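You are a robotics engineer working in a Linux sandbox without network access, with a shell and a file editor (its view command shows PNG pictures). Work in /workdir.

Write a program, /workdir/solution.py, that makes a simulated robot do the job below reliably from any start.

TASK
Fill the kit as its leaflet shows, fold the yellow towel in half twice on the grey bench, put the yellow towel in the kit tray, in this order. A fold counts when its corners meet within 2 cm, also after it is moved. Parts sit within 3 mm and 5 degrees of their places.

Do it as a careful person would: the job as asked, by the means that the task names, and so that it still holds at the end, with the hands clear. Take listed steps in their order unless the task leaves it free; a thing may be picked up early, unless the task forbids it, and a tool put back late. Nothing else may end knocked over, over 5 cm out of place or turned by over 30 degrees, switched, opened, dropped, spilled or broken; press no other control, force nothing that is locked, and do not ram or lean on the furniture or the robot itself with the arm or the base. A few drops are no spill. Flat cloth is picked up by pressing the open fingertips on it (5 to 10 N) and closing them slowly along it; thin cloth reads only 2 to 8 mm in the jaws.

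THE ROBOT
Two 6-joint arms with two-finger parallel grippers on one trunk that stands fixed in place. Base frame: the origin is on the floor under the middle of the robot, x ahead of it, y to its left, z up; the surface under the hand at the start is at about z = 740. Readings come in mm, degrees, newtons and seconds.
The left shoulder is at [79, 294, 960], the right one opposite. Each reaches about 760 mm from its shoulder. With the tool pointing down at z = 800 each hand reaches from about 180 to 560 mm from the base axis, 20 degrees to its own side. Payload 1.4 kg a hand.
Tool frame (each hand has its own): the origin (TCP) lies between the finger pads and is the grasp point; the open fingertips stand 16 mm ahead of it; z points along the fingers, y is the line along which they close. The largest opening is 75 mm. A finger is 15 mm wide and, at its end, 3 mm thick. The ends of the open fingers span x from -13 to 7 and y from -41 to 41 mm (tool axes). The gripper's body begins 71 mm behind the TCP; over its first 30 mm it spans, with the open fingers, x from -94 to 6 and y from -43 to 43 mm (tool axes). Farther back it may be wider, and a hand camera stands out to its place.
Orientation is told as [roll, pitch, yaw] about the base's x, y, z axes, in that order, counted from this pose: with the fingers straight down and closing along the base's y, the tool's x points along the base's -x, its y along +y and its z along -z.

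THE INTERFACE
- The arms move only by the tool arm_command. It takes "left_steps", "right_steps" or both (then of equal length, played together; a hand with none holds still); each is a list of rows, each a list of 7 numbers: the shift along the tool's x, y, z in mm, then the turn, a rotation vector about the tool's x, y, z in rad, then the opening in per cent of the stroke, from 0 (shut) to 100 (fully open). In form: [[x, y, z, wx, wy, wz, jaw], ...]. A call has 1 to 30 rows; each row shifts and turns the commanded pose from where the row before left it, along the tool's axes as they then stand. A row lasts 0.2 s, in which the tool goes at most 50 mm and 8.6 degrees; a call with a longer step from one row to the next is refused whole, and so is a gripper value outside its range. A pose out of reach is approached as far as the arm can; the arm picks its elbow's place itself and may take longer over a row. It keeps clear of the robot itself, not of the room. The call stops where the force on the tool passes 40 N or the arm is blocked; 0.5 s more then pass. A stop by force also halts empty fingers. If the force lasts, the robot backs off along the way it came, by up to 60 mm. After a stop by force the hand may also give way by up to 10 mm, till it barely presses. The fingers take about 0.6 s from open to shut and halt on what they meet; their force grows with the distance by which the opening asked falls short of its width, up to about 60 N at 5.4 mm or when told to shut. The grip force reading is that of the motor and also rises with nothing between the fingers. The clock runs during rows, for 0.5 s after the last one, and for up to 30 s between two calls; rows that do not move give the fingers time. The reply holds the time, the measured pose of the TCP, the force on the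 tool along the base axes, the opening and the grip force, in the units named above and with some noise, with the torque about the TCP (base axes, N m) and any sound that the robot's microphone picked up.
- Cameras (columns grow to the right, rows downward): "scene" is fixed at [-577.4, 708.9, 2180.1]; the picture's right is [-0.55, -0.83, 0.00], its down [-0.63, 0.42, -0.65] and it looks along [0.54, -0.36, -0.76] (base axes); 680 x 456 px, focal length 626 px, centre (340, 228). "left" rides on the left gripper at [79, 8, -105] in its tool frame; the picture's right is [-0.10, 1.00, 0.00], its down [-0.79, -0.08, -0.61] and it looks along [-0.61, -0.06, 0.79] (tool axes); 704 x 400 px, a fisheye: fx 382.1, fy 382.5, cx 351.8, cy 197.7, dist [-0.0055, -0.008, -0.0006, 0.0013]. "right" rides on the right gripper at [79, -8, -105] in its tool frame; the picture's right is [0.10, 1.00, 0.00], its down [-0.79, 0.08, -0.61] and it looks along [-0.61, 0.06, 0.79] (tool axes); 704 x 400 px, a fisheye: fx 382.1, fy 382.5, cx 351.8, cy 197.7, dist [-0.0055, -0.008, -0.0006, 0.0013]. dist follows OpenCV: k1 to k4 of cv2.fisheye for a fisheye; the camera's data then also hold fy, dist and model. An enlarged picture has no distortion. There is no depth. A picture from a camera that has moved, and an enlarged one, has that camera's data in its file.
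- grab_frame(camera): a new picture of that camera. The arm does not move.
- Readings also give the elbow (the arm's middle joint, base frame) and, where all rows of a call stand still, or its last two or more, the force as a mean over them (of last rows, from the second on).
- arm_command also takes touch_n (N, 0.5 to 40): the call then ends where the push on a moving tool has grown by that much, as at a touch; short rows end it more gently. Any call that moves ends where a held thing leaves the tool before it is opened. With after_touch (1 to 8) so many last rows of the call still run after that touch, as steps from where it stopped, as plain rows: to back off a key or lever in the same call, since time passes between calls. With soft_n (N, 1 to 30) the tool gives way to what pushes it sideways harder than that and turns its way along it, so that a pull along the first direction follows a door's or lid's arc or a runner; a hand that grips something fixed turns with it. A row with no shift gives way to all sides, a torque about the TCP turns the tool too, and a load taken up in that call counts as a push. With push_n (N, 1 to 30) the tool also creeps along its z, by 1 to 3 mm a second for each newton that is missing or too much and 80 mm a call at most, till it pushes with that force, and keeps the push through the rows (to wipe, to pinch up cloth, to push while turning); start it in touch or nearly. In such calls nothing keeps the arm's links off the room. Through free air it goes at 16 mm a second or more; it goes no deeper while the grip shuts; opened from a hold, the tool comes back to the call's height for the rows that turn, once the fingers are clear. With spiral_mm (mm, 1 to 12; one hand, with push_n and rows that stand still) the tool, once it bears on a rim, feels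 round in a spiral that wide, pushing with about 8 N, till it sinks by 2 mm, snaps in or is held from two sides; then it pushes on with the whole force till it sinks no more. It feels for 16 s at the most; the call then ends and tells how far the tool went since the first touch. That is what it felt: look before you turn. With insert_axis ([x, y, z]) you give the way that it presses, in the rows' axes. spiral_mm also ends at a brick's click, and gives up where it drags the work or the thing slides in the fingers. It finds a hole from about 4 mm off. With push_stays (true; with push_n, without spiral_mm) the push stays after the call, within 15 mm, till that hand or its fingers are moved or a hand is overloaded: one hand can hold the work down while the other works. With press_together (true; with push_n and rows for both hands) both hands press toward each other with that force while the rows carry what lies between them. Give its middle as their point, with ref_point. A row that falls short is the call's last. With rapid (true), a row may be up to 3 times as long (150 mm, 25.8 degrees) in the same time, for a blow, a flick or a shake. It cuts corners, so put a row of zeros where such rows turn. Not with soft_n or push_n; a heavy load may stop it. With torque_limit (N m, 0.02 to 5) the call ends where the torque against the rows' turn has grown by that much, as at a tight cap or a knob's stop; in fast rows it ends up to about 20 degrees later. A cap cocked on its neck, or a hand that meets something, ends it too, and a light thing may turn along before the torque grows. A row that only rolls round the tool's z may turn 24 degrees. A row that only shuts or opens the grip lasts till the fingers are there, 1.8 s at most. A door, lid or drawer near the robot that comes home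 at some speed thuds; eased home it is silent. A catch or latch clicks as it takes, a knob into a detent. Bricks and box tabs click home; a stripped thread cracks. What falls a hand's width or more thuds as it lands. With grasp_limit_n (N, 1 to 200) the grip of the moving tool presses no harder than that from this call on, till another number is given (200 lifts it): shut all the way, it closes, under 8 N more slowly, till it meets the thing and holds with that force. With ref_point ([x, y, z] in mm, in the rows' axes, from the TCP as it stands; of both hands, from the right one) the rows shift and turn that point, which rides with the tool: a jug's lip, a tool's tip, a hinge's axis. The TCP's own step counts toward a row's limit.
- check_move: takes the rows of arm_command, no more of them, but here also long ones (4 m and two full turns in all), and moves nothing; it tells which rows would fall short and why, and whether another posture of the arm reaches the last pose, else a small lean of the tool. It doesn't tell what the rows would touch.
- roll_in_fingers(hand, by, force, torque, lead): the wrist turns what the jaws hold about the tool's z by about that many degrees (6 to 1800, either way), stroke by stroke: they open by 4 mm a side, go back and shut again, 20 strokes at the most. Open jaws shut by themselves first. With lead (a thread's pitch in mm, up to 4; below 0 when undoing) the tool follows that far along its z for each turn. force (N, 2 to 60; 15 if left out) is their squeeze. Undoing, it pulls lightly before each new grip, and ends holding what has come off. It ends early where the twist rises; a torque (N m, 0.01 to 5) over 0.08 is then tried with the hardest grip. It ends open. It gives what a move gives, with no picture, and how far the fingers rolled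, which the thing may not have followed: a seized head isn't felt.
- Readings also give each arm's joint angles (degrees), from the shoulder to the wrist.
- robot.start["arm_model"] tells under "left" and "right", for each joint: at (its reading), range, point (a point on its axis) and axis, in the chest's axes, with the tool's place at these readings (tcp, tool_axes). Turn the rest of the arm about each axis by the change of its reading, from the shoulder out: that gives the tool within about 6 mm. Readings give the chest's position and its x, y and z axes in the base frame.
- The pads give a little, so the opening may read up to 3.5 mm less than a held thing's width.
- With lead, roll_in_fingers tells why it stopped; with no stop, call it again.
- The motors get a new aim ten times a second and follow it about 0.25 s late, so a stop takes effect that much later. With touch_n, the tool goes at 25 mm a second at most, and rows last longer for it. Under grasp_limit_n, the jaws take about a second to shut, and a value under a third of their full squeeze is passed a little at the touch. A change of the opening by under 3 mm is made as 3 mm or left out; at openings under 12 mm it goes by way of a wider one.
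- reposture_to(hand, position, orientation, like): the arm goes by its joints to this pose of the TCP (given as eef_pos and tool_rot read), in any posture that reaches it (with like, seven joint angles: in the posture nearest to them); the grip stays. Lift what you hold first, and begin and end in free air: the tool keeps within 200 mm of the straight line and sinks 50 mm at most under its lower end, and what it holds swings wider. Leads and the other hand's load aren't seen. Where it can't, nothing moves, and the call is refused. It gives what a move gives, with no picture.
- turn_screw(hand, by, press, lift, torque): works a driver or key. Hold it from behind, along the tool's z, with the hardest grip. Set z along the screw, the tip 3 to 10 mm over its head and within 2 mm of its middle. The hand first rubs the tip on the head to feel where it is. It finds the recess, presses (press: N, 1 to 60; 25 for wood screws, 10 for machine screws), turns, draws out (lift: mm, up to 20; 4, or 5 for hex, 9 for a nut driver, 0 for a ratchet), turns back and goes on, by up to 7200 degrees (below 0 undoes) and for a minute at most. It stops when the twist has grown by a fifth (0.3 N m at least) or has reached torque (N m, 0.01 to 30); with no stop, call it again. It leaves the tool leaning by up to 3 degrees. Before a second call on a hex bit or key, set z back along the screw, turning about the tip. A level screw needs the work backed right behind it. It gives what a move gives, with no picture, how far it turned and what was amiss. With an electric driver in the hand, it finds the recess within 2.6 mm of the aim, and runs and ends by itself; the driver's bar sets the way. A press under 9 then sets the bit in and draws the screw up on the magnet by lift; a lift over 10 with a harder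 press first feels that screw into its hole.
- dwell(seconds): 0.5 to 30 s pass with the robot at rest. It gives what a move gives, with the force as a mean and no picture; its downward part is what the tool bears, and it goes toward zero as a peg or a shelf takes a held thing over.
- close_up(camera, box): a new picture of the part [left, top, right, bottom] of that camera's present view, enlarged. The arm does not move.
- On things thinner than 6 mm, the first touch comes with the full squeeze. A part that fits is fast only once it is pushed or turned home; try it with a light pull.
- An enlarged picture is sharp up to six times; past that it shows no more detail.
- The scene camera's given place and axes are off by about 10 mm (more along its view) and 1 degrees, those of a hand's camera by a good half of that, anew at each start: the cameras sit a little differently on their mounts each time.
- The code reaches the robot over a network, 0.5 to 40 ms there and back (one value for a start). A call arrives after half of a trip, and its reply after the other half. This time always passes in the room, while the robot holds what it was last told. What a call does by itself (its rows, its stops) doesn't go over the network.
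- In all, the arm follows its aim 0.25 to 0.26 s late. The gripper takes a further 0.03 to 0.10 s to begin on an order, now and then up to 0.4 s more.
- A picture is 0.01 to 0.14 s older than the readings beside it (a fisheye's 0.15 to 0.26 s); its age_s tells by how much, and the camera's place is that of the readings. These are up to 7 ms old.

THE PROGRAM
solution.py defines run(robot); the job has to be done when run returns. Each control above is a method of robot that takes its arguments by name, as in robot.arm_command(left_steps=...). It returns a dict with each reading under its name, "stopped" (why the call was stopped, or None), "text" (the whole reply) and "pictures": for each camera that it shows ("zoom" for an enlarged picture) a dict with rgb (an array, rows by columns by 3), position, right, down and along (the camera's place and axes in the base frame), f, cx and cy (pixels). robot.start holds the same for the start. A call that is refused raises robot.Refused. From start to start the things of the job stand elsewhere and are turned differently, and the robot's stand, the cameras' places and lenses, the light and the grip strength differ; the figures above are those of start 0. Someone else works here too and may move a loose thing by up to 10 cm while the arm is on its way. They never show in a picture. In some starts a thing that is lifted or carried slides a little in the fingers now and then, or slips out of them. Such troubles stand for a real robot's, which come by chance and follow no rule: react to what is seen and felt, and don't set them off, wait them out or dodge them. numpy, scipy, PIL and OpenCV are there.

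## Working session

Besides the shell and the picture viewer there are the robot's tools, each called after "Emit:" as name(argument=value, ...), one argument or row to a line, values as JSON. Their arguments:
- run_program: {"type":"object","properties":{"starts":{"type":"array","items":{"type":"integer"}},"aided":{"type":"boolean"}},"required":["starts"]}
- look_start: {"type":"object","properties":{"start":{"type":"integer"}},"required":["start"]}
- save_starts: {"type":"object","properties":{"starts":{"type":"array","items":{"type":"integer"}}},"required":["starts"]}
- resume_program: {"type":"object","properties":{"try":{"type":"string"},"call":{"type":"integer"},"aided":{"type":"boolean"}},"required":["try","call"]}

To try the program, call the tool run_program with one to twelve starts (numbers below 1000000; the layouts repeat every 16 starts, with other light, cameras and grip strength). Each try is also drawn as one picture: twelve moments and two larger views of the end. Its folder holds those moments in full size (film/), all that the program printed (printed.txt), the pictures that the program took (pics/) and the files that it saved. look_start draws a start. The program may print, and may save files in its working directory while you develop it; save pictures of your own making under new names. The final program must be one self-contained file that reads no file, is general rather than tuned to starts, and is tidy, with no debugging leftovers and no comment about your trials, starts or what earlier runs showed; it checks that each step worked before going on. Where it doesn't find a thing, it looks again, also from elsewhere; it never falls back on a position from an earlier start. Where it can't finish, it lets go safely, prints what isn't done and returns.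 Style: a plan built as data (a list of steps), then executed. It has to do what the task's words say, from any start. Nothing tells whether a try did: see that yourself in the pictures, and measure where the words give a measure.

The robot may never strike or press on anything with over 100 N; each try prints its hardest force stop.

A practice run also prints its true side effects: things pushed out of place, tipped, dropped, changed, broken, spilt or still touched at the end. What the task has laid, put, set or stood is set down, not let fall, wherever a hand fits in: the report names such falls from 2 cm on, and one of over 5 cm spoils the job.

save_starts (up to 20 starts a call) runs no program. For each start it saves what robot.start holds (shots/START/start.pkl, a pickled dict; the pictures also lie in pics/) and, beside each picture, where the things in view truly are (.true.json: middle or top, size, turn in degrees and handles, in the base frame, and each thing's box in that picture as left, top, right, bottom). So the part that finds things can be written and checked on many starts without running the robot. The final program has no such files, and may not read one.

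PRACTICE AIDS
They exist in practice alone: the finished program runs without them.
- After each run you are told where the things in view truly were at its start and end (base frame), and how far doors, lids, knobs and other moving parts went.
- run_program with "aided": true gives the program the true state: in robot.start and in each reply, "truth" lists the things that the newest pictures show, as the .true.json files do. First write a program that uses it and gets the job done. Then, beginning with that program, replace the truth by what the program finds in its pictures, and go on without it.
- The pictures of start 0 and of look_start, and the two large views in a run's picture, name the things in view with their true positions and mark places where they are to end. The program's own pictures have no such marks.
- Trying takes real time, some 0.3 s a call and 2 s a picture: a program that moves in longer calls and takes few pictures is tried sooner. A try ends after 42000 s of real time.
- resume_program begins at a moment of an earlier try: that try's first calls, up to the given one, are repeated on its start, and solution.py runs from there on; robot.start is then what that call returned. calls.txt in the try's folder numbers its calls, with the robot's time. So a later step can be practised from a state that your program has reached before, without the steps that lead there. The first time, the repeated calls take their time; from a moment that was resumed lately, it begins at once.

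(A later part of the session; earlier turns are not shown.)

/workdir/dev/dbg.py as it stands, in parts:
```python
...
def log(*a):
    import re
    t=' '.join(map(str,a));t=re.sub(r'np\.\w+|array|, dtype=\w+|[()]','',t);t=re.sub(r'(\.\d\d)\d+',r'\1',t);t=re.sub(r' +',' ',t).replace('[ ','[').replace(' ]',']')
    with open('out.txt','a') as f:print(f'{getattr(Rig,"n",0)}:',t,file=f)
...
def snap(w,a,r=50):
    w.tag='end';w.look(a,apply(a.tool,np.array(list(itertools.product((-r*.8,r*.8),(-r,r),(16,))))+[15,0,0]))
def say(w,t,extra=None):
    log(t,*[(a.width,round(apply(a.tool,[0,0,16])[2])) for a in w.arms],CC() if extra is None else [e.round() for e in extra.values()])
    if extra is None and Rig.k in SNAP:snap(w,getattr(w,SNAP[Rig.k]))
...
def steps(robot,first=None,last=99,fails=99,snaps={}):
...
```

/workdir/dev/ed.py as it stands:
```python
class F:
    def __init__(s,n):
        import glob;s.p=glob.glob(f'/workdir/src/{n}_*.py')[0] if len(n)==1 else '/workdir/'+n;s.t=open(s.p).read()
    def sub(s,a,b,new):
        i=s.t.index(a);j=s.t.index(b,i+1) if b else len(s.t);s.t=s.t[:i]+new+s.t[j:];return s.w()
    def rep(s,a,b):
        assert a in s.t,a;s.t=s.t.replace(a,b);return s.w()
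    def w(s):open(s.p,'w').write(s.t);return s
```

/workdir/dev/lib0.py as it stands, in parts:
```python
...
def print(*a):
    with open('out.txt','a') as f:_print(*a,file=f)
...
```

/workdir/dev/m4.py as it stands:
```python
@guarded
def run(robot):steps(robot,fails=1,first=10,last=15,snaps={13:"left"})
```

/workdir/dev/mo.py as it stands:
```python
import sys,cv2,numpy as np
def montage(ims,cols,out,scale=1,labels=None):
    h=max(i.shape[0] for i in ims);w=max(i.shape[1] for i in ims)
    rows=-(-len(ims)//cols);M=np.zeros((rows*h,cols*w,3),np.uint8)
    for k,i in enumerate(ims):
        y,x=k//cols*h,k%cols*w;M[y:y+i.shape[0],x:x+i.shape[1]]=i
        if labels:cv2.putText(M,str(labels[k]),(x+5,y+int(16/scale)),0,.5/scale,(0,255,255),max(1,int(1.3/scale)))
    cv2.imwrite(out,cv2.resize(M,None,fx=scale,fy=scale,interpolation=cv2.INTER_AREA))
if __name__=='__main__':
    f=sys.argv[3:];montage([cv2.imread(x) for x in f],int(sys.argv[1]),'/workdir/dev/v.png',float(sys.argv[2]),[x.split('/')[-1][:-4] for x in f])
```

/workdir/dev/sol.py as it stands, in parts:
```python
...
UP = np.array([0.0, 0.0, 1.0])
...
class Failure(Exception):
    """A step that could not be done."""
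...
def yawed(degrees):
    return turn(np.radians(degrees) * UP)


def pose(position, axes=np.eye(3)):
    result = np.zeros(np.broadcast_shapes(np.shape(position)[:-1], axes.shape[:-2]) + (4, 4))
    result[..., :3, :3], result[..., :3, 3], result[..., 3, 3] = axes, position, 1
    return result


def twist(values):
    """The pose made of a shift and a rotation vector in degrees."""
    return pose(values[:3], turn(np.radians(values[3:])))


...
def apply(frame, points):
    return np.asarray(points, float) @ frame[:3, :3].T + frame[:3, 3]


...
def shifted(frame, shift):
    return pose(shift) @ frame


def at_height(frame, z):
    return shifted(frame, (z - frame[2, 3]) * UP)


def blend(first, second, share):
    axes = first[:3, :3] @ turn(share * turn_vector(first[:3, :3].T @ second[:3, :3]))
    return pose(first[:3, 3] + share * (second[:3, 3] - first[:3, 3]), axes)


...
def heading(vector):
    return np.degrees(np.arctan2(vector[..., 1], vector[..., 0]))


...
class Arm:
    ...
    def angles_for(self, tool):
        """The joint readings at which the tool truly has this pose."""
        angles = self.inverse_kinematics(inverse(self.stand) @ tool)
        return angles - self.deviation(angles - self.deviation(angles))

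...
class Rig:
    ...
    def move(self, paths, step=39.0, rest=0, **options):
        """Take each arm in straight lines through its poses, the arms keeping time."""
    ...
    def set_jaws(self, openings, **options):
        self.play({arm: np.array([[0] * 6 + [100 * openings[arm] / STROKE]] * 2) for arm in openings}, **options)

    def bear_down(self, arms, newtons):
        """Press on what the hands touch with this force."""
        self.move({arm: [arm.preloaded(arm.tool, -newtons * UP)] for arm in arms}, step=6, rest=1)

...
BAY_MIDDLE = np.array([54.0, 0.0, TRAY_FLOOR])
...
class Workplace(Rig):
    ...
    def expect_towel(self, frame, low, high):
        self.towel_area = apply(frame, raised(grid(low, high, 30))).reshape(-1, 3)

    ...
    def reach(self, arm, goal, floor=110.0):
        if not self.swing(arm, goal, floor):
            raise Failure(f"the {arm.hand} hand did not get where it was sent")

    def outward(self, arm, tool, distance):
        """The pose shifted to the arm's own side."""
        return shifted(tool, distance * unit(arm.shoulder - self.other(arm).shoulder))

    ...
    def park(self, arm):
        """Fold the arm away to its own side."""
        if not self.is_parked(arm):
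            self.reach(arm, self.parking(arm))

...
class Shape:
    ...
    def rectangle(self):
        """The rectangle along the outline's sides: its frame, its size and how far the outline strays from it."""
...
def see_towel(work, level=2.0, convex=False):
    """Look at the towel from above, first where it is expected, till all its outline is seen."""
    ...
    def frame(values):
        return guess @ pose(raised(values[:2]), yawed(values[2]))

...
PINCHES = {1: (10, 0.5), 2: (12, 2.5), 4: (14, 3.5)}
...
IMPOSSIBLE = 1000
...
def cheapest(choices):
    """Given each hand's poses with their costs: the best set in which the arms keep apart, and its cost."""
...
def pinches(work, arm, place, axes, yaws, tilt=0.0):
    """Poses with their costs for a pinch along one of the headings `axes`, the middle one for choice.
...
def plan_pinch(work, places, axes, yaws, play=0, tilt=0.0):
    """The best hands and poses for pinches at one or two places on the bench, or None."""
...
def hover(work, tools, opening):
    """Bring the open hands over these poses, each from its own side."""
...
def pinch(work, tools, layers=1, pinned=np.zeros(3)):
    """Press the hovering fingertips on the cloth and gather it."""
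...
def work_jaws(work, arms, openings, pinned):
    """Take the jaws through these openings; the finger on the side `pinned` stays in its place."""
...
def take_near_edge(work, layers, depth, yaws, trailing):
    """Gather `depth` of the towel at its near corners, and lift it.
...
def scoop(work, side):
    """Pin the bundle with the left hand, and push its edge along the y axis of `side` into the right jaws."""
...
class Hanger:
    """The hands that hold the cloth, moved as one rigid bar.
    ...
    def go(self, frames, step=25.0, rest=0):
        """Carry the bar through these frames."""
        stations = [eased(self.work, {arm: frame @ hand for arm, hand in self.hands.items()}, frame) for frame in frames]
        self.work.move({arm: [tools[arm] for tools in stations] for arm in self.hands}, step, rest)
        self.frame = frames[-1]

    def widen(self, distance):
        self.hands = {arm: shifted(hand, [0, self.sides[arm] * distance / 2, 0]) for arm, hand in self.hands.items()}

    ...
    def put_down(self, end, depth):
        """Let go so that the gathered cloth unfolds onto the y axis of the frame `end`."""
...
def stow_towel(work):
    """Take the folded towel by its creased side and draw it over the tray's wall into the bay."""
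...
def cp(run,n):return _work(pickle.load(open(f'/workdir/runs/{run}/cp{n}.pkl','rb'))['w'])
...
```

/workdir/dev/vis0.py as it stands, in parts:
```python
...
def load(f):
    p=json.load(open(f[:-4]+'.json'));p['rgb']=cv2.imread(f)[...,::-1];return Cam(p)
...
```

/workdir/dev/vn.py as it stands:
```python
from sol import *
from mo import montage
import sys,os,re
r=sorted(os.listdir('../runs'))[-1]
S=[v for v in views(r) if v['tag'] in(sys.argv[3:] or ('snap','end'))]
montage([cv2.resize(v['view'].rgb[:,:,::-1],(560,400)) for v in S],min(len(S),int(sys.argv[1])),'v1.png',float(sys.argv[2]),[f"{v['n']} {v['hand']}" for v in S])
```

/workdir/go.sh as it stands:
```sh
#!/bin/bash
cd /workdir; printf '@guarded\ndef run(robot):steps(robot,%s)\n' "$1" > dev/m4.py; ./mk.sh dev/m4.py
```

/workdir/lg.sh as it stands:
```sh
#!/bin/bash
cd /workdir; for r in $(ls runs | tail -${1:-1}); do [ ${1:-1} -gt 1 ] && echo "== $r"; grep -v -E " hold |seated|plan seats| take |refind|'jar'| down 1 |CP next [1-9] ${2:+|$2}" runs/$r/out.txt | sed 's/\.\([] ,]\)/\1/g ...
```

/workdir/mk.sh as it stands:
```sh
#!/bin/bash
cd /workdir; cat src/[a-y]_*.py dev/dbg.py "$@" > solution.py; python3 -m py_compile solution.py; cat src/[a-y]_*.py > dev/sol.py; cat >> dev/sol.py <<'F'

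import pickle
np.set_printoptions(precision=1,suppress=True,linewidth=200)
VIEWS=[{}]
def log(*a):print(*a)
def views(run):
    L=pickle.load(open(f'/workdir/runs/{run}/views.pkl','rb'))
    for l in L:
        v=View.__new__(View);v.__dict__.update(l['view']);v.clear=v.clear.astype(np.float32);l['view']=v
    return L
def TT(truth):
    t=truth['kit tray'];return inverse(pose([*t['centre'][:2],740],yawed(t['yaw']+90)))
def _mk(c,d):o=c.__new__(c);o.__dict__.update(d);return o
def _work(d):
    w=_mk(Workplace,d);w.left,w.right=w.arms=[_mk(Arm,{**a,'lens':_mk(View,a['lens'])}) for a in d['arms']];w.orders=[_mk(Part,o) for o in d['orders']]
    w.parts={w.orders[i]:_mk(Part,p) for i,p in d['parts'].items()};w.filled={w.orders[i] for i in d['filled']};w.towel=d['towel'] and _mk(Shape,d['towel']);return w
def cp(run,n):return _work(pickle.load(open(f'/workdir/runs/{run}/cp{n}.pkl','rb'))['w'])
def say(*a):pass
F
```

View /workdir/dev/v1.png

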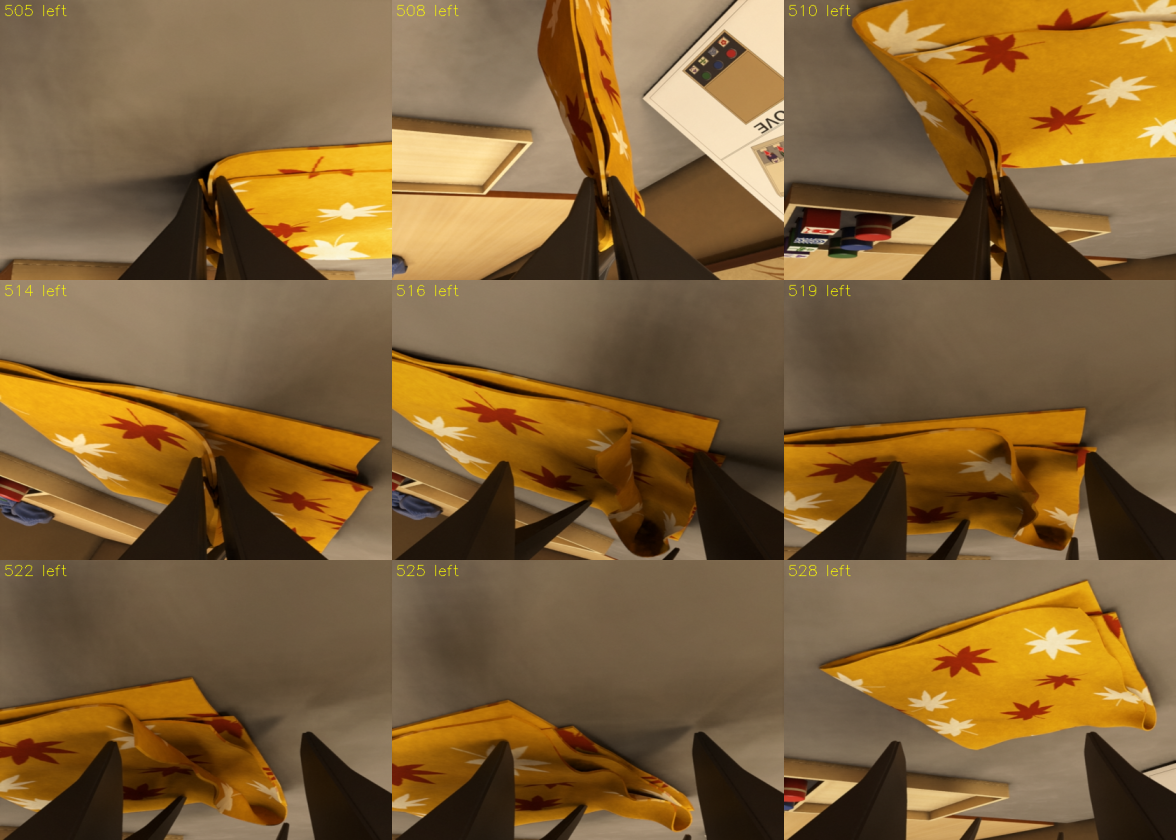

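```bash
cd /workdir/dev; python3 vn.py 4 0.6 snap; cp v1.png v.png; python3 vn.py 3 0.7 end
```

```text
(no output)
```

View /workdir/dev/v.png

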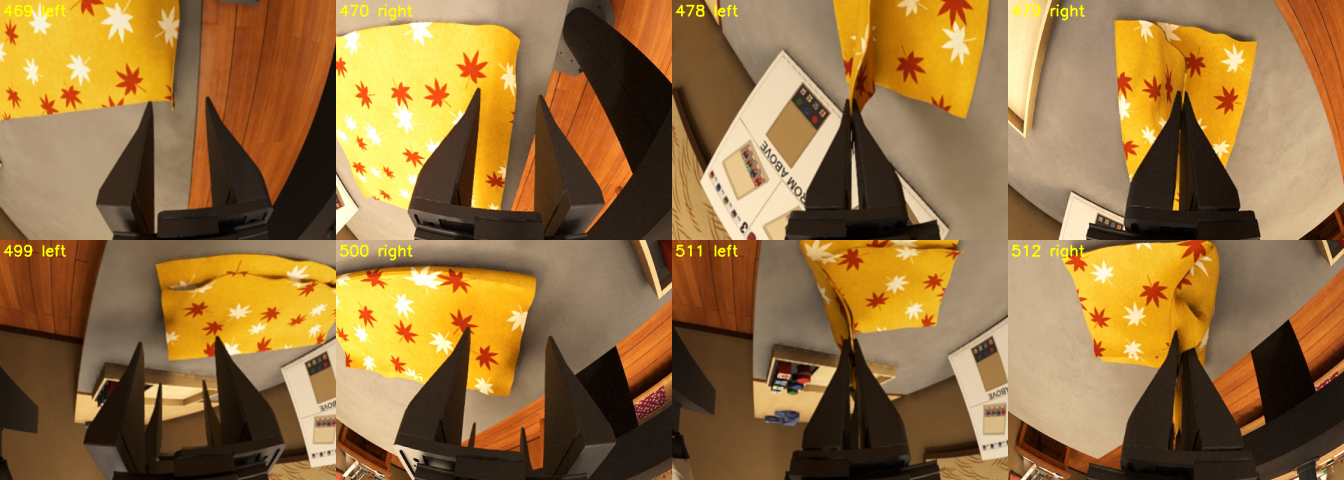

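```bash
cd /workdir; ls shots | tr '\n' ' '; ls shots/0 shots/0/pics; grep pinned runs/08[2-4]*/out.txt runs/07[89]*/out.txt runs/080*/out.txt | cut -c1-140; cd dev; python3 - <<'E'
import glob,json,cv2,numpy as np
from mo import montage
ims=[];lab=[]
for s in range(16):
    for f in glob.glob(f'../shots/{s}/pics/*left.true.json'):
        T=json.load(open(f));T=T if isinstance(T,list) else T.get('things',T)
        for t in T:
            if t['name']=='yellow towel':
                b=np.array(t['box']).astype(int);im=cv2.imread(f.replace('.true.json','.png'))
                ims.append(cv2.resize(im[max(b[1],0):b[3],max(b[0],0):b[2]],(160,160)));lab.append(str(s))
print(t.keys())
montage(ims,8,'v.png',1,lab)
E
```

```text
0 1 10 11 12 13 14 15 2 3 4 5 6 7 8 9 shots/0:
pics
start.pkl

shots/0/pics:
000_left.json
000_left.png
000_left.true.json
000_right.json
000_right.png
000_right.true.json
000_scene.json
000_scene.png
000_scene.true.json
runs/082_start7/out.txt:470: pinned 6.5, 3 2.1, 0 [[-18., -0., 3.], [-8., -1., 0.]]
runs/082_start7/out.txt:496: pinned 3.1, 6 2.3, 2 [[-10., -7., 1.], [-3., -2., 1.]]
runs/084_start7/out.txt:474: pinned 6.7, 3 4.8, 0 [[-13., -1., 3.], [-7., -0., 0.]]
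runs/084_start7/out.txt:504: pinned 4.4, 3 5.9, 1 [[-12., -3., -0.], [-4., -3., -0.]]
runs/078_start7/out.txt:472: pinned 1.9, 2 2.1, 0 [[-15., -10., 2.], [-10., 9., 0.]]
runs/078_start7/out.txt:498: pinned 3.6, 6 3.4, 2 [[-4., -3., 1.], [-6., -2., 0.]]
runs/079_start7/out.txt:472: pinned 1.9, 2 2.1, 0 [[-15., -10., 2.], [-9., 9., 0.]]
runs/079_start7/out.txt:497: pinned 3.1, 5 3.4, 1 [[-10., -2., 1.], [-7., -1., -0.]]
runs/080_start7/out.txt:472: pinned 2.1, 2 2.1, 0 [[-16., -9., 2.], [-10., 9., -0.]]
runs/080_start7/out.txt:495: pinned 3.4, 4 4.2, 2 [[-14., -2., -0.], [-6., -5., -0.]]
dict_keys(['name', 'centre', 'size', 'yaw', 'tilt', 'foot_top_z', 'box'])
```

View /workdir/dev/v.png

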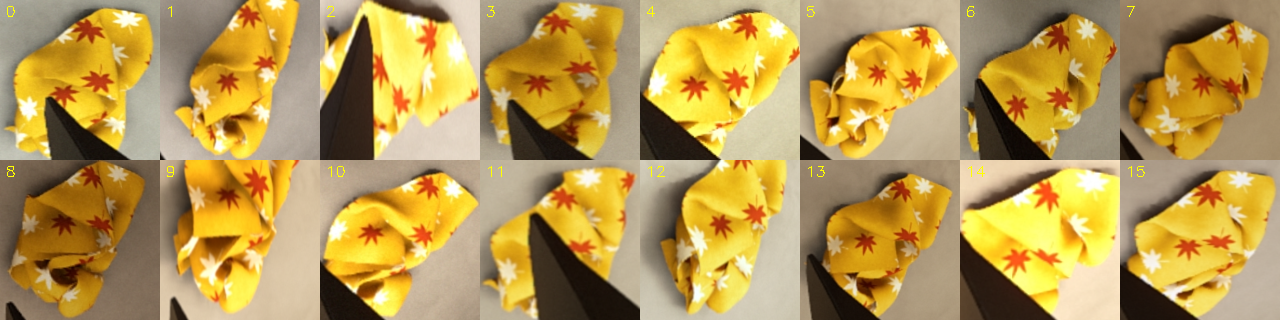

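```bash
cd /workdir/dev && python3 - <<'E'
from ed import F
h=F('h')
h.sub('        work_jaws(self.work, self.hands, [10, 22, 36, 50, 60]','        self.widen(90)\n        self.go([end @ pose([depth','''        work_jaws(self.work, self.hands, [10, 22, 36, 50, 50], end[:3, 0])
        say(self.work, 'open')
        self.go([end @ twist([depth - 25, 0, 70, 0, -25, 0])], 15)

    def smooth(self, end):
        """With one finger pin the cloth, and with the other stroke it out to the y axis of the frame `end`."""
        self.work.set_jaws({arm: 0 for arm in self.hands})
        self.go([end @ pose([64, 0, z]) for z in (60, 16)], 15)
        self.go([end @ pose([64, 0, 4])], 6)
        self.work.bear_down(self.hands, 4)
        say(self.work, 'on')
        work_jaws(self.work, self.hands, [*np.arange(8, 65, 8), 64], end[:3, 0])
        say(self.work, 'stroked')
        self.go([end @ pose([32, 0, 60])], 15)
''')
h.rep('self.go([end @ pose([depth, 0, 120])])','self.go([end @ pose([32, 0, 120])])')
h.sub('def scoop(','class Hanger','')
i=F('i')
i.rep('    hanger.put_down(end @ pose([4, 0, 0]), depth)\n','    hanger.put_down(end, depth)\n    hanger.smooth(end)\n')
i.rep('''    size, depth = work.towel.rectangle()[1], 30
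''','''    size = work.towel.rectangle()[1]
''').rep('take_near_edge(work, 1, depth, (90, 90), 0), end, size, depth)','take_near_edge(work, 1, 30, (90, 90), 0), end, size, 20)')
i.rep('''    size, depth = work.towel.rectangle()[1], 46
''','''    size = work.towel.rectangle()[1]
''').rep('take_near_edge(work, 2, depth, (-90, 90), 180), end, size, depth)','take_near_edge(work, 2, 46, (-90, 90), 180), end, size, 48)')
i.sub('    hanger = scoop(','    end = work.tray','''    axis = heading(frame[:3, 0])
    tools = plan_pinch(work, [apply(frame, [18 - size[0] / 2, 0, 0])], [axis], [axis - 90], tilt=2.5, arms=[work.right])
    if tools is None:
        raise Failure("the folded towel cannot be reached")
    log('edge', [(a.hand, round(heading(-t[:3, 0])), round(-t[2, 0] * 57)) for a, t in tools.items()])
    hover(work, tools, 64)
    pinch(work, tools, 4, frame[:3, 0])
    hanger = Hanger(work, tools, axis)
''')
i.sub('    hanger.go([hanger.frame @ pose([-30, 0, 45])]','    say(work, \'in\')','''    hanger.go([hanger.frame @ pose([30, 0, 90]), end @ pose([205, 0, 160])], 15, 3)
    say(work, 'hung')
    for x, z, tilt in stations:
        hanger.go([end @ twist([x, 0, z, 0, -tilt, 0])], 15)
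        say(work, (x, z))
''')
i.rep('(205, 70, 0), (120, 82, 10), (68, 90, 15), (30, 75, 20), (0, 16, 38)','(180, 118, 0), (120, 105, 10), (68, 90, 15), (30, 70, 20), (0, 20, 30)')
i.rep('twist([-22, 0, 80, 0, 40, 0])','twist([-22, 0, 80, 0, -30, 0])')
h.rep('play=0, tilt=0.0):\n    """The best hands','play=0, tilt=0.0, arms=None):\n    """The best hands').rep('itertools.permutations(work.arms, len(places))','itertools.permutations(arms or work.arms, len(places))')
E
cd ..; ./go.sh 'fails=1,first=10,last=17,snaps={15:"right"}'
```

```text
(no output)
```

Emit:
resume_program(
  try="071_start7",
  call=459,
  aided=true,
)

```text
start 7: the program ran to its end; ended at 1316 s after 96 calls; force stops 0; side effects: none; picture: runs/085_start7/film.png
truly, at the start (base frame, mm): red plum stamp middle [451.0, -370.0, 760.0], turned 154.0 degrees; blue wave stamp middle [568.0, -199.0, 760.0], turned -55.0 degrees; green pine stamp middle [654.0, -255.0, 760.0], turned 27.0 degrees; purple iris stamp middle [410.0, -156.0, 760.0], turned -72.0 degrees; red ink jar middle [733.0, -232.0, 760.0], turned -146.0 degrees; blue ink jar middle [547.0, -281.0, 760.0], turned 126.0 degrees; green ink jar middle [435.0, -262.0, 760.0], turned 105.0 degrees; yellow towel middle [435.0, 380.0, 759.0], its own corners [[459.0, 392.0, 741.0], [424.0, 289.0, 741.0], [448.0, 324.0, 782.0], [360.0, 477.0, 741.0]], 24% lying open; grey bench top [635.0, 180.0, 740.0], turned 90.0 degrees; kit tray top [549.0, -5.0, 745.0], turned 90.0 degrees; kit tray middle [495.0, -5.0, 753.0], turned -90.0 degrees
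truly, at the end (base frame, mm): red plum stamp middle [363.0, -226.0, 765.0], turned -90.0 degrees; blue wave stamp middle [362.0, -278.0, 765.0], turned -90.0 degrees; green pine stamp middle [362.0, -330.0, 765.0], turned -90.0 degrees; purple iris stamp middle [361.0, -383.0, 765.0], turned -90.0 degrees; red ink jar middle [414.0, -241.0, 765.0], turned -147.0 degrees; blue ink jar middle [413.0, -304.0, 765.0], turned 170.0 degrees; green ink jar middle [412.0, -369.0, 765.0], turned 29.0 degrees; yellow towel middle [567.0, -310.0, 753.0], its own corners [[510.0, -202.0, 746.0], [531.0, -227.0, 763.0], [536.0, -217.0, 752.0], [525.0, -212.0, 752.0]], 25% lying open; grey bench top [635.0, 180.0, 740.0], turned 90.0 degrees; kit tray top [552.0, -305.0, 745.0], turned 90.0 degrees; kit tray middle [498.0, -305.0, 753.0], turned -90.0 degrees
```

```bash
cd /workdir && ./lg.sh 1; cd dev; python3 vn.py 3 0.7 end
```

```text
463: shape 1.0 [-18 82] 4 [331 313] 12 [315 301 317 314] ['99/1', '109/-3', '93/2', '99/1'] [[132,249,10],[152,-62,2],[-169,-83,13],[-181,224,22]]
464: CP next 11 spread_towel t 1107.8 10
464: edge ['left', 94, 0, 'right', 94, 0]
470: lying end [1.6 0.3 -1.7] 8853 0.59 0.26 [-174.5 -86.3 0]
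474: pinned 2.3, 3 5.5, 0 [[-17, -4, 3], [-8, -1, 0]]
474: shut 2.3, 3 5.5, 0 [[129,249,10],[149,-63,2],[-161,-81,16],[-176,219,25]]
476: hung 1.9, 332 1.9, 333 [[72,255,21],[-177,77,17],[-195,82,336],[41,276,345]]
477: 84, 98 1.9, 97 1.9, 94 [[103,219,1],[-161,53,1],[-109,-34,106],[130,142,114]]
479: lying end [-14.5 19.2 -3.3] 10304 0.31 0.04 [-163.1 58.3 0]
480: down 1.9, 17 1.9, 17 [[100,224,1],[-161,53,1],[-146,48,28],[105,208,34]]
481: open 50.2, 15 50.2, 9 [[100,224,1],[-162,54,1],[-157,56,9],[100,219,18]]
486: on 0.0, 2 0.0, 1 [[102,224,1],[-163,54,1],[-158,55,10],[103,219,15]]
487: stroked 63.2, 20 64.0, 2 [[77,252,1],[-161,50,1],[-155,54,12],[77,248,16]]
489: left 63.8, 118 64.3, 114 [[57,266,1],[-164,46,1],[-162,46,5],[58,261,16]]
489: rel [[-61, 140, 1], [10, -164, 1], [11, -162, 5], [-56, 138, 16]]
490: CP next 12 fold_once t 1174.7 132
494: shape 0.51 [1 96] 45 [317 164] 6 [322 165 307 161] ['87/5', '88/3', '93/2', '100/1'] [[57,266,1],[-164,46,1],[-162,46,5],[58,261,16]]
495: CP next 13 check_fold t 1190.0 142
495: edge ['left', -46, 31, 'right', 135, 15]
501: lying end [-0.3 0.9 -2.1] 7624 0.44 0.05 [-55.9 -75.3 0]
505: pinned 5.2, 4 9.7, 1 [[-8, -5, 0], [-2, -3, -0]]
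505: shut 5.2, 4 9.7, 1 [[53,261,1],[-138,60,2],[-137,58,8],[53,255,17]]
507: hung 5.0, 292 5.2, 290 [32,178,11] [[23,-5,5],[-10,-8,277],[-10,-11,283]] SPREAD 283
508: 112, 98 5.0, 96 5.0, 94 [[-20,161,1],[-127,65,92],[-126,62,98],[-9,152,19]]
510: lying end [-40.8 -12 4.3] 8544 0.71 0.02 [-19 166.8 0]
511: down 5.0, 20 5.2, 20 [-25,165,1] [[-28,-36,15],[9,-6,15],[-24,-37,21]] SPREAD 49
512: open 50.4, 21 50.4, 12 [-16,171,1] [[9,-4,4],[0,-14,18],[-10,-22,25]] SPREAD 35
517: on 0.0, 8 0.0, 4 [-13,168,1] [[9,-3,5],[6,-8,9],[1,-14,19]] SPREAD 24
518: stroked 64.0, 8 63.4, 6 [28,168,1] [[7,-7,7],[1,-10,15],[-6,-13,26]] SPREAD 30
520: left 64.5, 115 63.8, 111 [31,160,1] [[7,-7,4],[3,-9,8],[-4,-9,19]] SPREAD 21
520: rel [[-34, -45, 1], [-26, -41, 20], [-31, -36, 9], [-35, -35, 5]]
521: CP next 14 fold_again t 1250.2 285
525: shape 0.26 [-13 53] 20 [156 170] 7 [155 168 158 174] ['86/6', '88/5', '88/5', '86/4'] [31,160,1] [[7,-7,4],[3,-9,8],[-4,-9,19]] SPREAD 21
526: CP next 15 check_fold t 1265.3 294
526: edge ['right', -70, 0]
534: pinned 64.5, 205 4.4, 0 [[-6, 1, -0]]
534: shut 64.5, 205 4.4, 0 [33,157,1] [[8,-8,4],[3,-10,7],[-13,-18,20]] SPREAD 30
536: STOP stopped in row 6 right hand: the held thing left the tool; the commanded pose is now the measured one
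537: hung 64.5, 205 3.4, 164 [19,-128,4] [[14,9,25],[19,18,37],[15,32,53]] SPREAD 64
539: 180, 118 64.5, 205 3.4, 120 [15,-136,1] [[24,5,0],[22,4,0],[20,5,7]] SPREAD 25
541: 120, 105 64.5, 205 3.4, 111 [18,-131,1] [[12,-13,4],[23,-17,5],[19,-21,14]] SPREAD 32
543: 68, 90 64.5, 205 3.4, 95 [41,-203,15] [[-5,-6,1],[-11,3,3],[-22,10,13]] SPREAD 27
545: 30, 70 64.5, 205 3.4, 72 [16,-196,6] [[24,-18,7],[13,-13,7],[20,-27,14]] SPREAD 36
547: 0, 20 64.5, 205 3.4, 26 [15,-198,6] [[24,-18,6],[13,-14,7],[21,-29,18]] SPREAD 40
548: in 64.5, 205 3.4, 26 [15,-198,6] [[24,-18,6],[13,-14,7],[21,-29,18]] SPREAD 40
552: CP next 16 stow_towel t 1309.9 405
554: shape 0.27 [76 -303] -20 [186 155] 17 [162 139 183 157] ['97/3', '116/6', '100/10', '88/5'] [15,-197,6] [[26,-15,6],[15,-10,6],[21,-25,17]] SPREAD 37
554: FAIL check the towel in the tray the towel is not inside the bay
555: CP next 10 check_tray t 1316.3 410
555: real time 410
```

View /workdir/dev/v1.png

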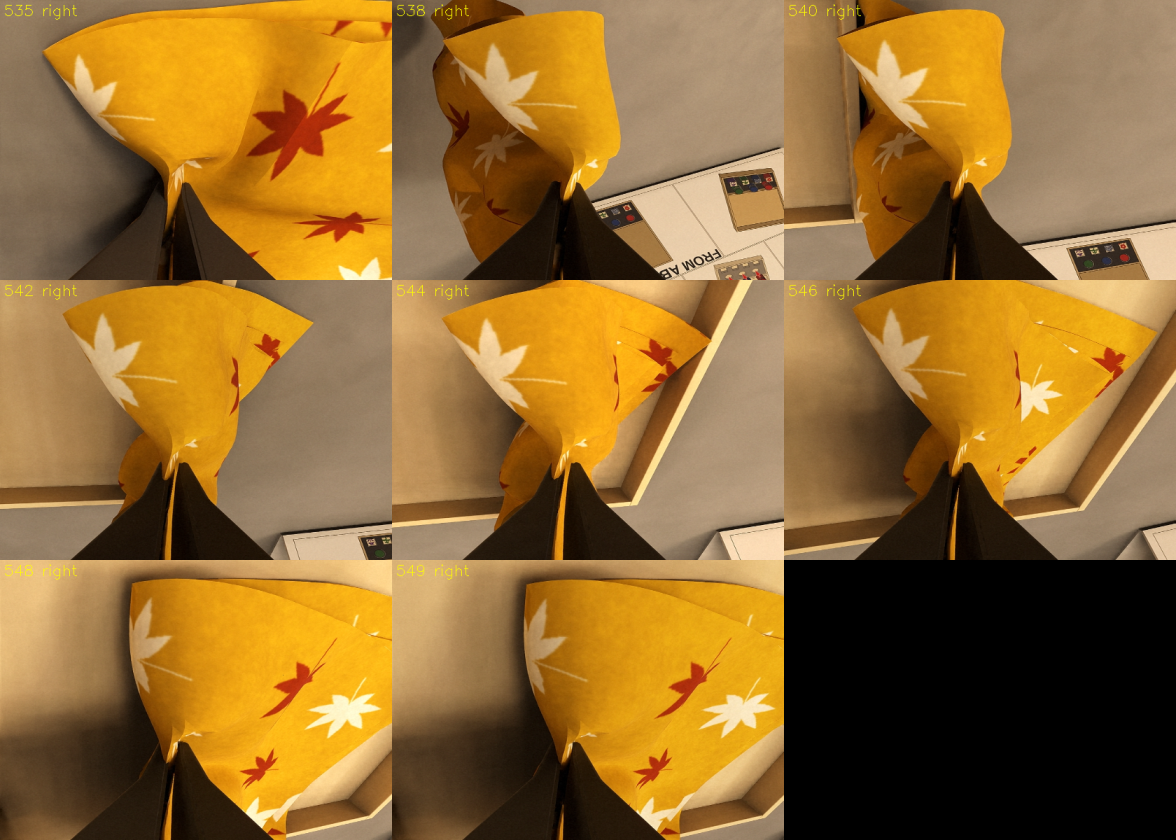

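```bash
cd /workdir/dev && python3 - <<'E'
from ed import F
h=F('h')
h.rep("self.go([end @ pose([64, 0, z]) for z in (60, 16)], 15)\n        self.go([end @ pose([64, 0, 4])], 6)","self.go([end @ twist([64, 0, z, 0, 6, 0]) for z in (60, 16)], 15)\n        self.go([end @ twist([64, 0, 4, 0, 6, 0])], 6)")
E
cat > m11.py <<'E'
def bite(w,side,tilt,F,depth,y=0):
    frame,size,_=w.towel.rectangle();e=frame@twist([0,0,0,0,0,90*side])@pose([-size[side]/2,0,0]);axis=heading(e[:3,0]);op=min(depth+12,75)
    tools=plan_pinch(w,[apply(e,[depth-op/2,y,0])],[axis],[(axis-90,axis+90)],tilt=tilt,arms=[w.right])
    log('BITE',side,tilt,F,depth,[(round(heading(-t[:3, 0])), round(-t[2, 0] * 57)) for a, t in tools.items()])
    hover(w,tools,op);PINCHES[4]=(F,3.5)
    try:pinch(w,tools,4,e[:3,0])
    except Failure:pass
    snap(w,w.right)
    work_jaws(w,tools,[*np.arange(10,op,8)],e[:3,0]);w.move({w.right:[shifted(w.right.tool,60*UP)]},step=15)
    see_towel(w,4)
@guarded
def run(robot):
    w=steps(robot,fails=1,first=10,last=15)
    for a in ((0,0,24,50),(1,0,24,50),(0,5,24,64),(1,5,24,64)):bite(w,*a)
E
cd ..; ./mk.sh dev/m11.py
```

```text
(no output)
```

Emit:
resume_program(
  try="071_start7",
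  call=459,
  aided=true,
)

```text
start 7: the program ran to its end; ended at 1474 s after 130 calls; force stops 0; side effects: none; picture: runs/086_start7/film.png
truly, at the start (base frame, mm): red plum stamp middle [451.0, -370.0, 760.0], turned 154.0 degrees; blue wave stamp middle [568.0, -199.0, 760.0], turned -55.0 degrees; green pine stamp middle [654.0, -255.0, 760.0], turned 27.0 degrees; purple iris stamp middle [410.0, -156.0, 760.0], turned -72.0 degrees; red ink jar middle [733.0, -232.0, 760.0], turned -146.0 degrees; blue ink jar middle [547.0, -281.0, 760.0], turned 126.0 degrees; green ink jar middle [435.0, -262.0, 760.0], turned 105.0 degrees; yellow towel middle [435.0, 380.0, 759.0], its own corners [[459.0, 392.0, 741.0], [424.0, 289.0, 741.0], [448.0, 324.0, 782.0], [360.0, 477.0, 741.0]], 24% lying open; grey bench top [635.0, 180.0, 740.0], turned 90.0 degrees; kit tray top [549.0, -5.0, 745.0], turned 90.0 degrees; kit tray middle [495.0, -5.0, 753.0], turned -90.0 degrees
truly, at the end (base frame, mm): red plum stamp middle [363.0, -226.0, 765.0], turned -90.0 degrees; blue wave stamp middle [362.0, -278.0, 765.0], turned -90.0 degrees; green pine stamp middle [362.0, -330.0, 765.0], turned -90.0 degrees; purple iris stamp middle [361.0, -383.0, 765.0], turned -90.0 degrees; red ink jar middle [414.0, -241.0, 765.0], turned -147.0 degrees; blue ink jar middle [413.0, -304.0, 765.0], turned 170.0 degrees; green ink jar middle [412.0, -369.0, 765.0], turned 29.0 degrees; yellow towel middle [465.0, 31.0, 749.0], its own corners [[519.0, 73.0, 741.0], [429.0, -24.0, 785.0], [497.0, 149.0, 744.0], [493.0, 163.0, 747.0]], 28% lying open; grey bench top [635.0, 180.0, 740.0], turned 90.0 degrees; kit tray top [552.0, -305.0, 745.0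], turned 90.0 degrees; kit tray middle [498.0, -305.0, 753.0], turned -90.0 degrees
```

```bash
cd /workdir && ./lg.sh 1 "hung|edge"; cd dev; python3 vn.py 2 0.8 end
```

```text
463: shape 1.0 [-18 82] 4 [331 313] 11 [315 301 317 314] ['99/1', '108/-3', '94/2', '100/2'] [[132,249,10],[152,-62,2],[-169,-83,13],[-181,224,22]]
464: CP next 11 spread_towel t 1107.7 9
470: lying end [1.7 1.2 -1.6] 8872 0.59 0.26 [-174.3 -85.4 0]
474: pinned 7.1, 3 4.8, 0 [[-13, -1, 3], [-9, -1, 0]]
474: shut 7.1, 3 4.8, 0 [[130,249,10],[149,-63,2],[-161,-81,16],[-172,221,24]]
477: 84, 98 1.9, 96 1.9, 93 [[84,219,1],[-172,40,1],[-114,-36,107],[130,143,112]]
479: lying end [-19.1 2.9 -0.4] 10126 0.33 0.05 [-174.9 46.1 0]
480: down 1.9, 17 1.9, 15 [[82,221,1],[-172,39,1],[-162,36,28],[86,211,33]]
481: open 50.4, 16 50.2, 18 [[82,221,1],[-173,40,1],[-167,40,15],[81,221,14]]
486: on 0.0, 3 0.0, 2 [[83,221,1],[-174,41,1],[-165,38,18],[81,222,12]]
487: stroked 63.0, 18 64.3, 5 [[53,250,1],[-172,26,1],[-164,25,14],[49,251,10]]
489: left 63.4, 117 64.3, 115 [[34,262,1],[-177,26,1],[-172,27,10],[32,262,13]]
489: rel [[-59, 138, 1], [15, -170, 1], [17, -165, 10], [-60, 136, 13]]
490: CP next 12 fold_once t 1174.1 120
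494: shape 0.51 [-12 90] 49 [317 164] 3 [319 166 315 164] ['87/4', '87/3', '92/2', '90/4'] [[34,262,1],[-177,26,1],[-172,27,10],[32,262,13]]
495: CP next 13 check_fold t 1189.0 130
501: lying end [0 0.7 -0.8] 6824 0.46 0.07 [-56.2 -83.6 0]
505: pinned 11.3, 4 5.9, 1 [[-7, -2, -1], [-3, -4, -1]]
505: shut 11.3, 4 5.9, 1 [[28,257,1],[-144,37,1],[-151,40,23],[27,256,13]]
508: 112, 98 11.5, 96 5.0, 95 [[37,77,1],[-70,-60,11],[-129,61,112],[-10,162,12]]
510: lying end [-50 -15.1 8.3] 7808 0.73 0.06 [-17.4 171 0]
511: down 11.8, 19 5.2, 21 [[45,91,1],[-8,-9,46],[-43,134,35],[-12,170,11]]
512: open 50.0, 20 50.2, 9 [[43,89,1],[-17,-11,38],[-9,161,17],[-4,175,4]]
517: on 0.0, 6 0.0, 4 [[42,90,1],[-20,-11,39],[-2,162,9],[-4,173,3]]
518: stroked 64.0, 9 63.6, 13 [[38,89,1],[-17,-16,39],[-18,156,3],[-21,165,2]]
520: left 63.8, 116 63.6, 116 [[38,89,1],[-18,-15,39],[-17,161,3],[-17,171,3]]
520: rel [[16, 15, 1], [128, 53, 39], [7, -75, 3], [0, -82, 3]]
521: CP next 14 fold_again t 1250.9 256
525: shape 0.29 [-6 41] 47 [171 192] 27 [129 207 138 162] ['148/-3', '93/3', '90/1', '129/-6'] [[38,89,1],[-18,-15,39],[-17,161,3],[-17,171,3]]
525: FAIL check the second fold the towel's corners do not meet
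526: CP next 10 check_fold t 1266.7 266
526: BITE 0 0 24 50 [-43, 0]
534: STOP stopped in row 15 right hand: the held thing left the tool; the commanded pose is now the measured one
535: pinned 63.8, 205 4.2, 2 [[-14, -5, 2]]
535: shut 63.8, 205 4.2, 2 [[47,80,1],[-26,-8,36],[7,153,3],[1,166,5]]
542: shape 0.28 [10 44] 38 [157 189] 30 [[52,82,1],[-26,-12,50],[18,157,3],[12,170,5]]
542: BITE 1 0 24 50 [38, 20]
550: pinned 63.8, 204 5.5, -3 [[-3, -3, -6]]
550: shut 63.8, 204 5.5, -3 [[50,83,1],[0,3,48],[13,156,3],[7,167,4]]
557: shape 0.28 [-9 39] 31 [156 187] 27 [157 202 141 143] ['126/5', '84/6', '89/3', '124/-5'] [[37,72,1],[-29,-9,46],[15,149,3],[10,161,4]]
557: BITE 0 5 24 64 [121, 0]
566: pinned 63.8, 205 7.8, -2 [[-17, -10, -2]]
566: shut 63.8, 205 7.8, -2 [[29,68,1],[-35,18,63],[7,146,4],[1,157,4]]
574: shape 0.28 [-9 35] 30 [161 187] 28 [173 209 146 132] ['119/3', '79/6', '88/4', '104/-1'] [[38,68,1],[-59,-23,46],[17,144,4],[13,158,7]]
574: BITE 1 5 24 64 [29, 12]
582: pinned 63.8, 206 5.2, -3 [[3, -11, -4]]
582: shut 63.8, 206 5.2, -3 [[40,64,1],[-46,-32,49],[18,137,4],[14,151,7]]
589: shape 0.28 [-31 47] 30 [170 177] 26 [166 206 134 139] ['129/-1', '78/8', '88/4', '130/-6'] [[24,78,1],[-66,-19,45],[2,154,4],[-2,168,7]]
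589: real time 525
```

```bash
cd /workdir/dev && python3 - <<'E'
from ed import F
h=F('h')
h.rep('PINCHES = {1: (10, 0.5), 2: (12, 2.5), 4: (14, 3.5)}','PINCHES = {1: (10, 0.5), 2: (12, 2.5)}')
h.rep('play=0, tilt=0.0, arms=None):\n    """The best hands','play=0, tilt=0.0):\n    """The best hands').rep('itertools.permutations(arms or work.arms, len(places))','itertools.permutations(work.arms, len(places))')
h.rep('class Hanger:','''def take_crease(work):
    """Raise the folded towel's crease with the left hand, so that the right can take all layers by their faces."""
    (left, right), (frame, size, _) = work.arms, work.towel.rectangle()
    crease, axis, inward = frame @ pose([-size[0] / 2, 0, 0]), heading(frame[:3, 0]), frame[:3, 0]
    tools, cost = cheapest({left: pinches(work, left, apply(crease, [42, 52, 35]), axis, (axis - 90, axis + 90), 2),
                            right: pinches(work, right, apply(crease, [42, -4, 27]), axis, axis - 90, 50)})
    log('crease', cost, [(a.hand, round(heading(-t[:3, 0])), round(-t[2, 0] * 57)) for a, t in tools.items()])
    if cost >= IMPOSSIBLE:
        raise Failure("the folded towel cannot be reached")
    bite = {left: shifted(tools[left], -22 * inward - 35 * UP)}
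    hover(work, bite, 64)
    pinch(work, bite, 1, inward)
    work.move({left: [tools[left]]}, step=8)
    say(work, 'raised')
    right.jaw = 56
    work.reach(right, shifted(tools[right], 50 * UP - 70 * inward), 80)
    work.move({right: [shifted(tools[right], -45 * inward)]}, step=12)
    say(work, 'before')
    work.move({right: [tools[right]]}, step=8, rest=1)
    say(work, 'under')
    work.set_jaws({right: PINCHES[2][1]})
    say(work, 'taken')
    work.set_jaws({left: 30})
    work.move({left: [shifted(left.tool, 60 * UP), work.outward(left, shifted(left.tool, 90 * UP), 100)]}, step=15)
    work.park(left)
    say(work, 'alone')
    if right.width < 3.6:
        raise Failure("the fingers did not catch all layers")
    return Hanger(work, [right], axis + 180)


class Hanger:''')
i=F('i')
i.sub('def stow_towel','def check_tray','''def stow_towel(work):
    """Take the folded towel by its crease and draw it over the tray's right wall into the bay."""
    size, hanger = work.towel.rectangle()[1], take_crease(work)
    end = work.tray @ pose(BAY_MIDDLE + [0, size[0] / 2 - 28, 0], yawed(-90))
    hung = [at_height(frame, 190) @ twist([0, 0, 0, 0, -50, 0]) for frame in (hanger.frame @ pose([-70, 0, 0]), end @ pose([190, 0, 0]))]
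    hanger.go([hanger.frame @ twist([-30, 0, 90, 0, -25, 0])] + [blend(*hung, share) for share in np.linspace(0, 1, 5)], 15, 3)
    say(work, 'hung')
    for x, z, tilt in (185, 135, 50), (120, 125, 55), (68, 105, 65), (30, 75, 75), (0, 22, 95):
        hanger.go([end @ twist([x, 0, z, 0, -tilt, 0])], 15)
        say(work, (x, z))
    work_jaws(work, hanger.hands, [14, 24, 24], -end[:3, 0])
    say(work, 'in')
    hanger.go([end @ twist([-24, 0, 42, 0, -85, 0]), end @ twist([-30, 0, 80, 0, -75, 0])], 8)
    say(work, 'out')
    work.expect_towel(work.tray, [-70, -130], [170, 130])


''')
E
cd ..; ./go.sh 'fails=1,last=17,snaps={15:"right"}'; cd dev; python3 - <<'E'
from sol import *
w=cp('085_start7',526)
(left, right), (frame, size, _) = w.arms, w.towel.rectangle()
for yaw in (5,20,35,50):
  frame=pose(frame[:3,3],yawed(yaw))
  crease, axis, inward = frame @ pose([-size[0] / 2, 0, 0]), heading(frame[:3, 0]), frame[:3, 0]
  tools, cost = cheapest({left: pinches(w, left, apply(crease, [42, 52, 35]), axis, (axis - 90, axis + 90), 2),right: pinches(w, right, apply(crease, [42, -4, 27]), axis, axis - 90, 50)})
  print(yaw,cost,[(a.hand, round(heading(-t[:3, 0])), round(-t[2, 0] * 57),t[:3,2],np.degrees(a.angles_for(t))) for a, t in tools.items()])
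E
```

```text
5 85.57708638178887 [('left', -85, 9, array([ 0. , -0.2, -1. ]), array([ 30. , -46.8,  74.2,  55.2,  -7.3, -53.5])), ('right', -71, -11, array([ 0.7,  0.4, -0.6]), array([ -42.2,  -47. ,  114.1,  -30.8,  -12.5, -115.6]))]
20 35.50084061863835 [('left', -70, -6, array([-0. ,  0.1, -1. ]), array([ 35.5, -34.3,  53. ,  74.5,   3.9, -33.1])), ('right', -70, 0, array([ 0.7,  0.3, -0.6]), array([ -43.4,  -49.3,  111.8,  -22.2,  -19. , -107.8]))]
35 29.15588863867213 [('left', -55, -6, array([-0. ,  0.1, -1. ]), array([ 35.8, -30.9,  46.5,  78.8,   2.7, -17.8])), ('right', -55, 0, array([ 0.6,  0.4, -0.6]), array([-35.9, -48.6, 111.4, -25.1,  -2. , -92.8]))]
50 23.042738517147054 [('left', -40, -6, array([-0.1,  0.1, -1. ]), array([ 35.7, -27.1,  39.2,  83.2,   1.3,  -2.9])), ('right', -40, 0, array([ 0.5,  0.6, -0.6]), array([-29.3, -46.4, 105.4, -19.3,  14.3, -78.4]))]
```

Emit:
resume_program(
  try="085_start7",
  call=526,
  aided=true,
)

```text
start 7: the program ran to its end; ended at 1304 s after 22 calls; force stops 1, the hardest at 40 N; side effects: none; picture: runs/087_start7/film.png
truly, at the start (base frame, mm): red plum stamp middle [451.0, -370.0, 760.0], turned 154.0 degrees; blue wave stamp middle [568.0, -199.0, 760.0], turned -55.0 degrees; green pine stamp middle [654.0, -255.0, 760.0], turned 27.0 degrees; purple iris stamp middle [410.0, -156.0, 760.0], turned -72.0 degrees; red ink jar middle [733.0, -232.0, 760.0], turned -146.0 degrees; blue ink jar middle [547.0, -281.0, 760.0], turned 126.0 degrees; green ink jar middle [435.0, -262.0, 760.0], turned 105.0 degrees; yellow towel middle [435.0, 380.0, 759.0], its own corners [[459.0, 392.0, 741.0], [424.0, 289.0, 741.0], [448.0, 324.0, 782.0], [360.0, 477.0, 741.0]],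 24% lying open; grey bench top [635.0, 180.0, 740.0], turned 90.0 degrees; kit tray top [549.0, -5.0, 745.0], turned 90.0 degrees; kit tray middle [495.0, -5.0, 753.0], turned -90.0 degrees
truly, at the end (base frame, mm): red plum stamp middle [363.0, -226.0, 765.0], turned -90.0 degrees; blue wave stamp middle [362.0, -278.0, 765.0], turned -90.0 degrees; green pine stamp middle [362.0, -330.0, 765.0], turned -90.0 degrees; purple iris stamp middle [361.0, -383.0, 765.0], turned -90.0 degrees; red ink jar middle [414.0, -241.0, 765.0], turned -147.0 degrees; blue ink jar middle [413.0, -304.0, 765.0], turned 170.0 degrees; green ink jar middle [412.0, -369.0, 765.0], turned 29.0 degrees; yellow towel middle [480.0, 55.0, 746.0], its own corners [[524.0, 158.0, 741.0], [518.0, 149.0, 758.0], [523.0, 151.0, 747.0], [531.0, 151.0, 745.0]], 26% lying open; grey bench top [635.0, 180.0, 740.0], turned 90.0 degrees; kit tray top [552.0, -305.0, 745.0], turned 90.0 degrees; kit tray middle [498.0, -305.0, 753.0], turned -90.0 degrees
```

```bash
cd /workdir; ./lg.sh 1; cd dev; python3 vn.py 5 0.5 end
```

```text
526: crease 35.40 ['left', -70, -6, 'right', -70, 0]
532: pinned 4.4, 4 63.8, 199 [[-12, -3, 2]]
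532: shut 4.4, 4 63.8, 199 [23,163,1] [[8,-7,4],[3,-9,7],[-5,-11,18]] SPREAD 22
534: raised 4.2, 32 63.8, 199 [27,162,1] [[7,-6,4],[3,-8,7],[-4,-10,18]] SPREAD 21
537: before 4.2, 32 55.9, 23 [29,163,1] [[6,-7,4],[-2,-7,6],[-8,-10,18]] SPREAD 22
539: STOP stopped in row 4 right hand: the force on the tool passed its limit at 40 N the readings are from after the stop; the commanded pose is now the measured one
539: under 4.2, 32 55.9, 24 [29,163,1] [[6,-7,4],[-2,-7,6],[-8,-10,18]] SPREAD 22
541: taken 4.2, 32 2.1, 20 [29,163,1] [[6,-7,4],[-2,-7,6],[-8,-10,18]] SPREAD 22
545: alone 30.2, 210 2.1, 20 [29,163,1] [[7,-7,4],[-1,-7,6],[-6,-9,17]] SPREAD 20
546: FAIL put the towel in the tray the fingers did not catch all layers
548: CP next 14 stow_towel t 1303.7 345
548: real time 345
```

```bash
cd /workdir/dev; python3 vn.py 3 0.7 end
```

```text
(no output)
```

View /workdir/dev/v1.png

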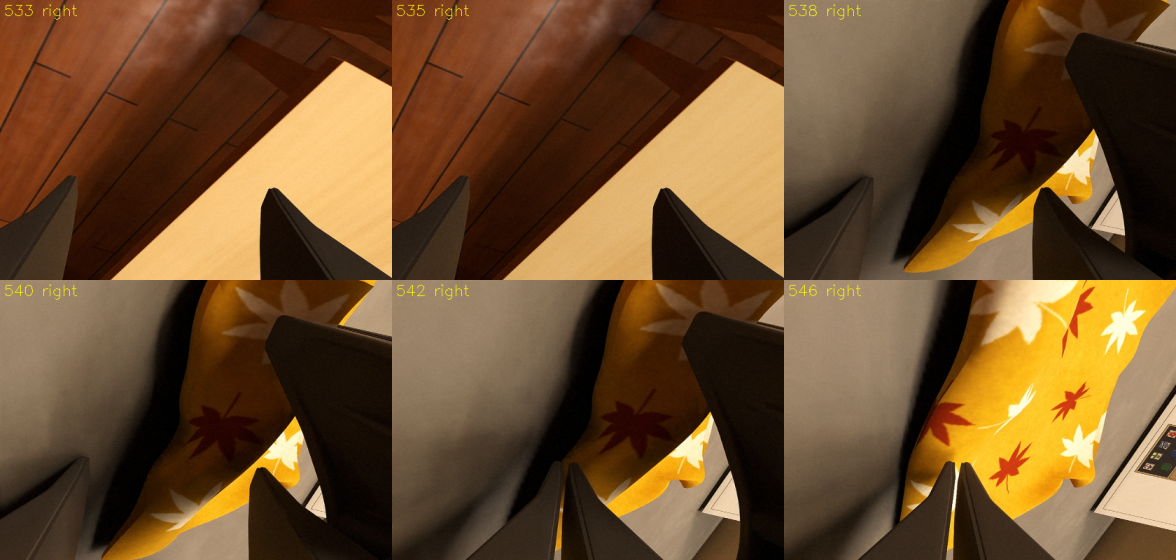

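```bash
cd /workdir/dev && python3 - <<'E'
from ed import F
h=F('h')
h.rep('[42, 52, 35]','[42, 50, 45]').rep('[42, -4, 27]','[42, -2, 31]').rep('-22 * inward - 35 * UP','-22 * inward - 45 * UP')
h.rep('''    work.move({right: [shifted(tools[right], -45 * inward)]}, step=12)
''','''    work.move({right: [shifted(tools[right], 3 * UP - 45 * inward)]}, step=10, rest=1)
''').rep("work.move({right: [tools[right]]}, step=8, rest=1)","work.move({right: [shifted(tools[right], 2 * UP)]}, step=8, rest=1)")
E
cd ..; ./go.sh 'fails=1,last=17,snaps={15:"right"}'
```

```text
(no output)
```

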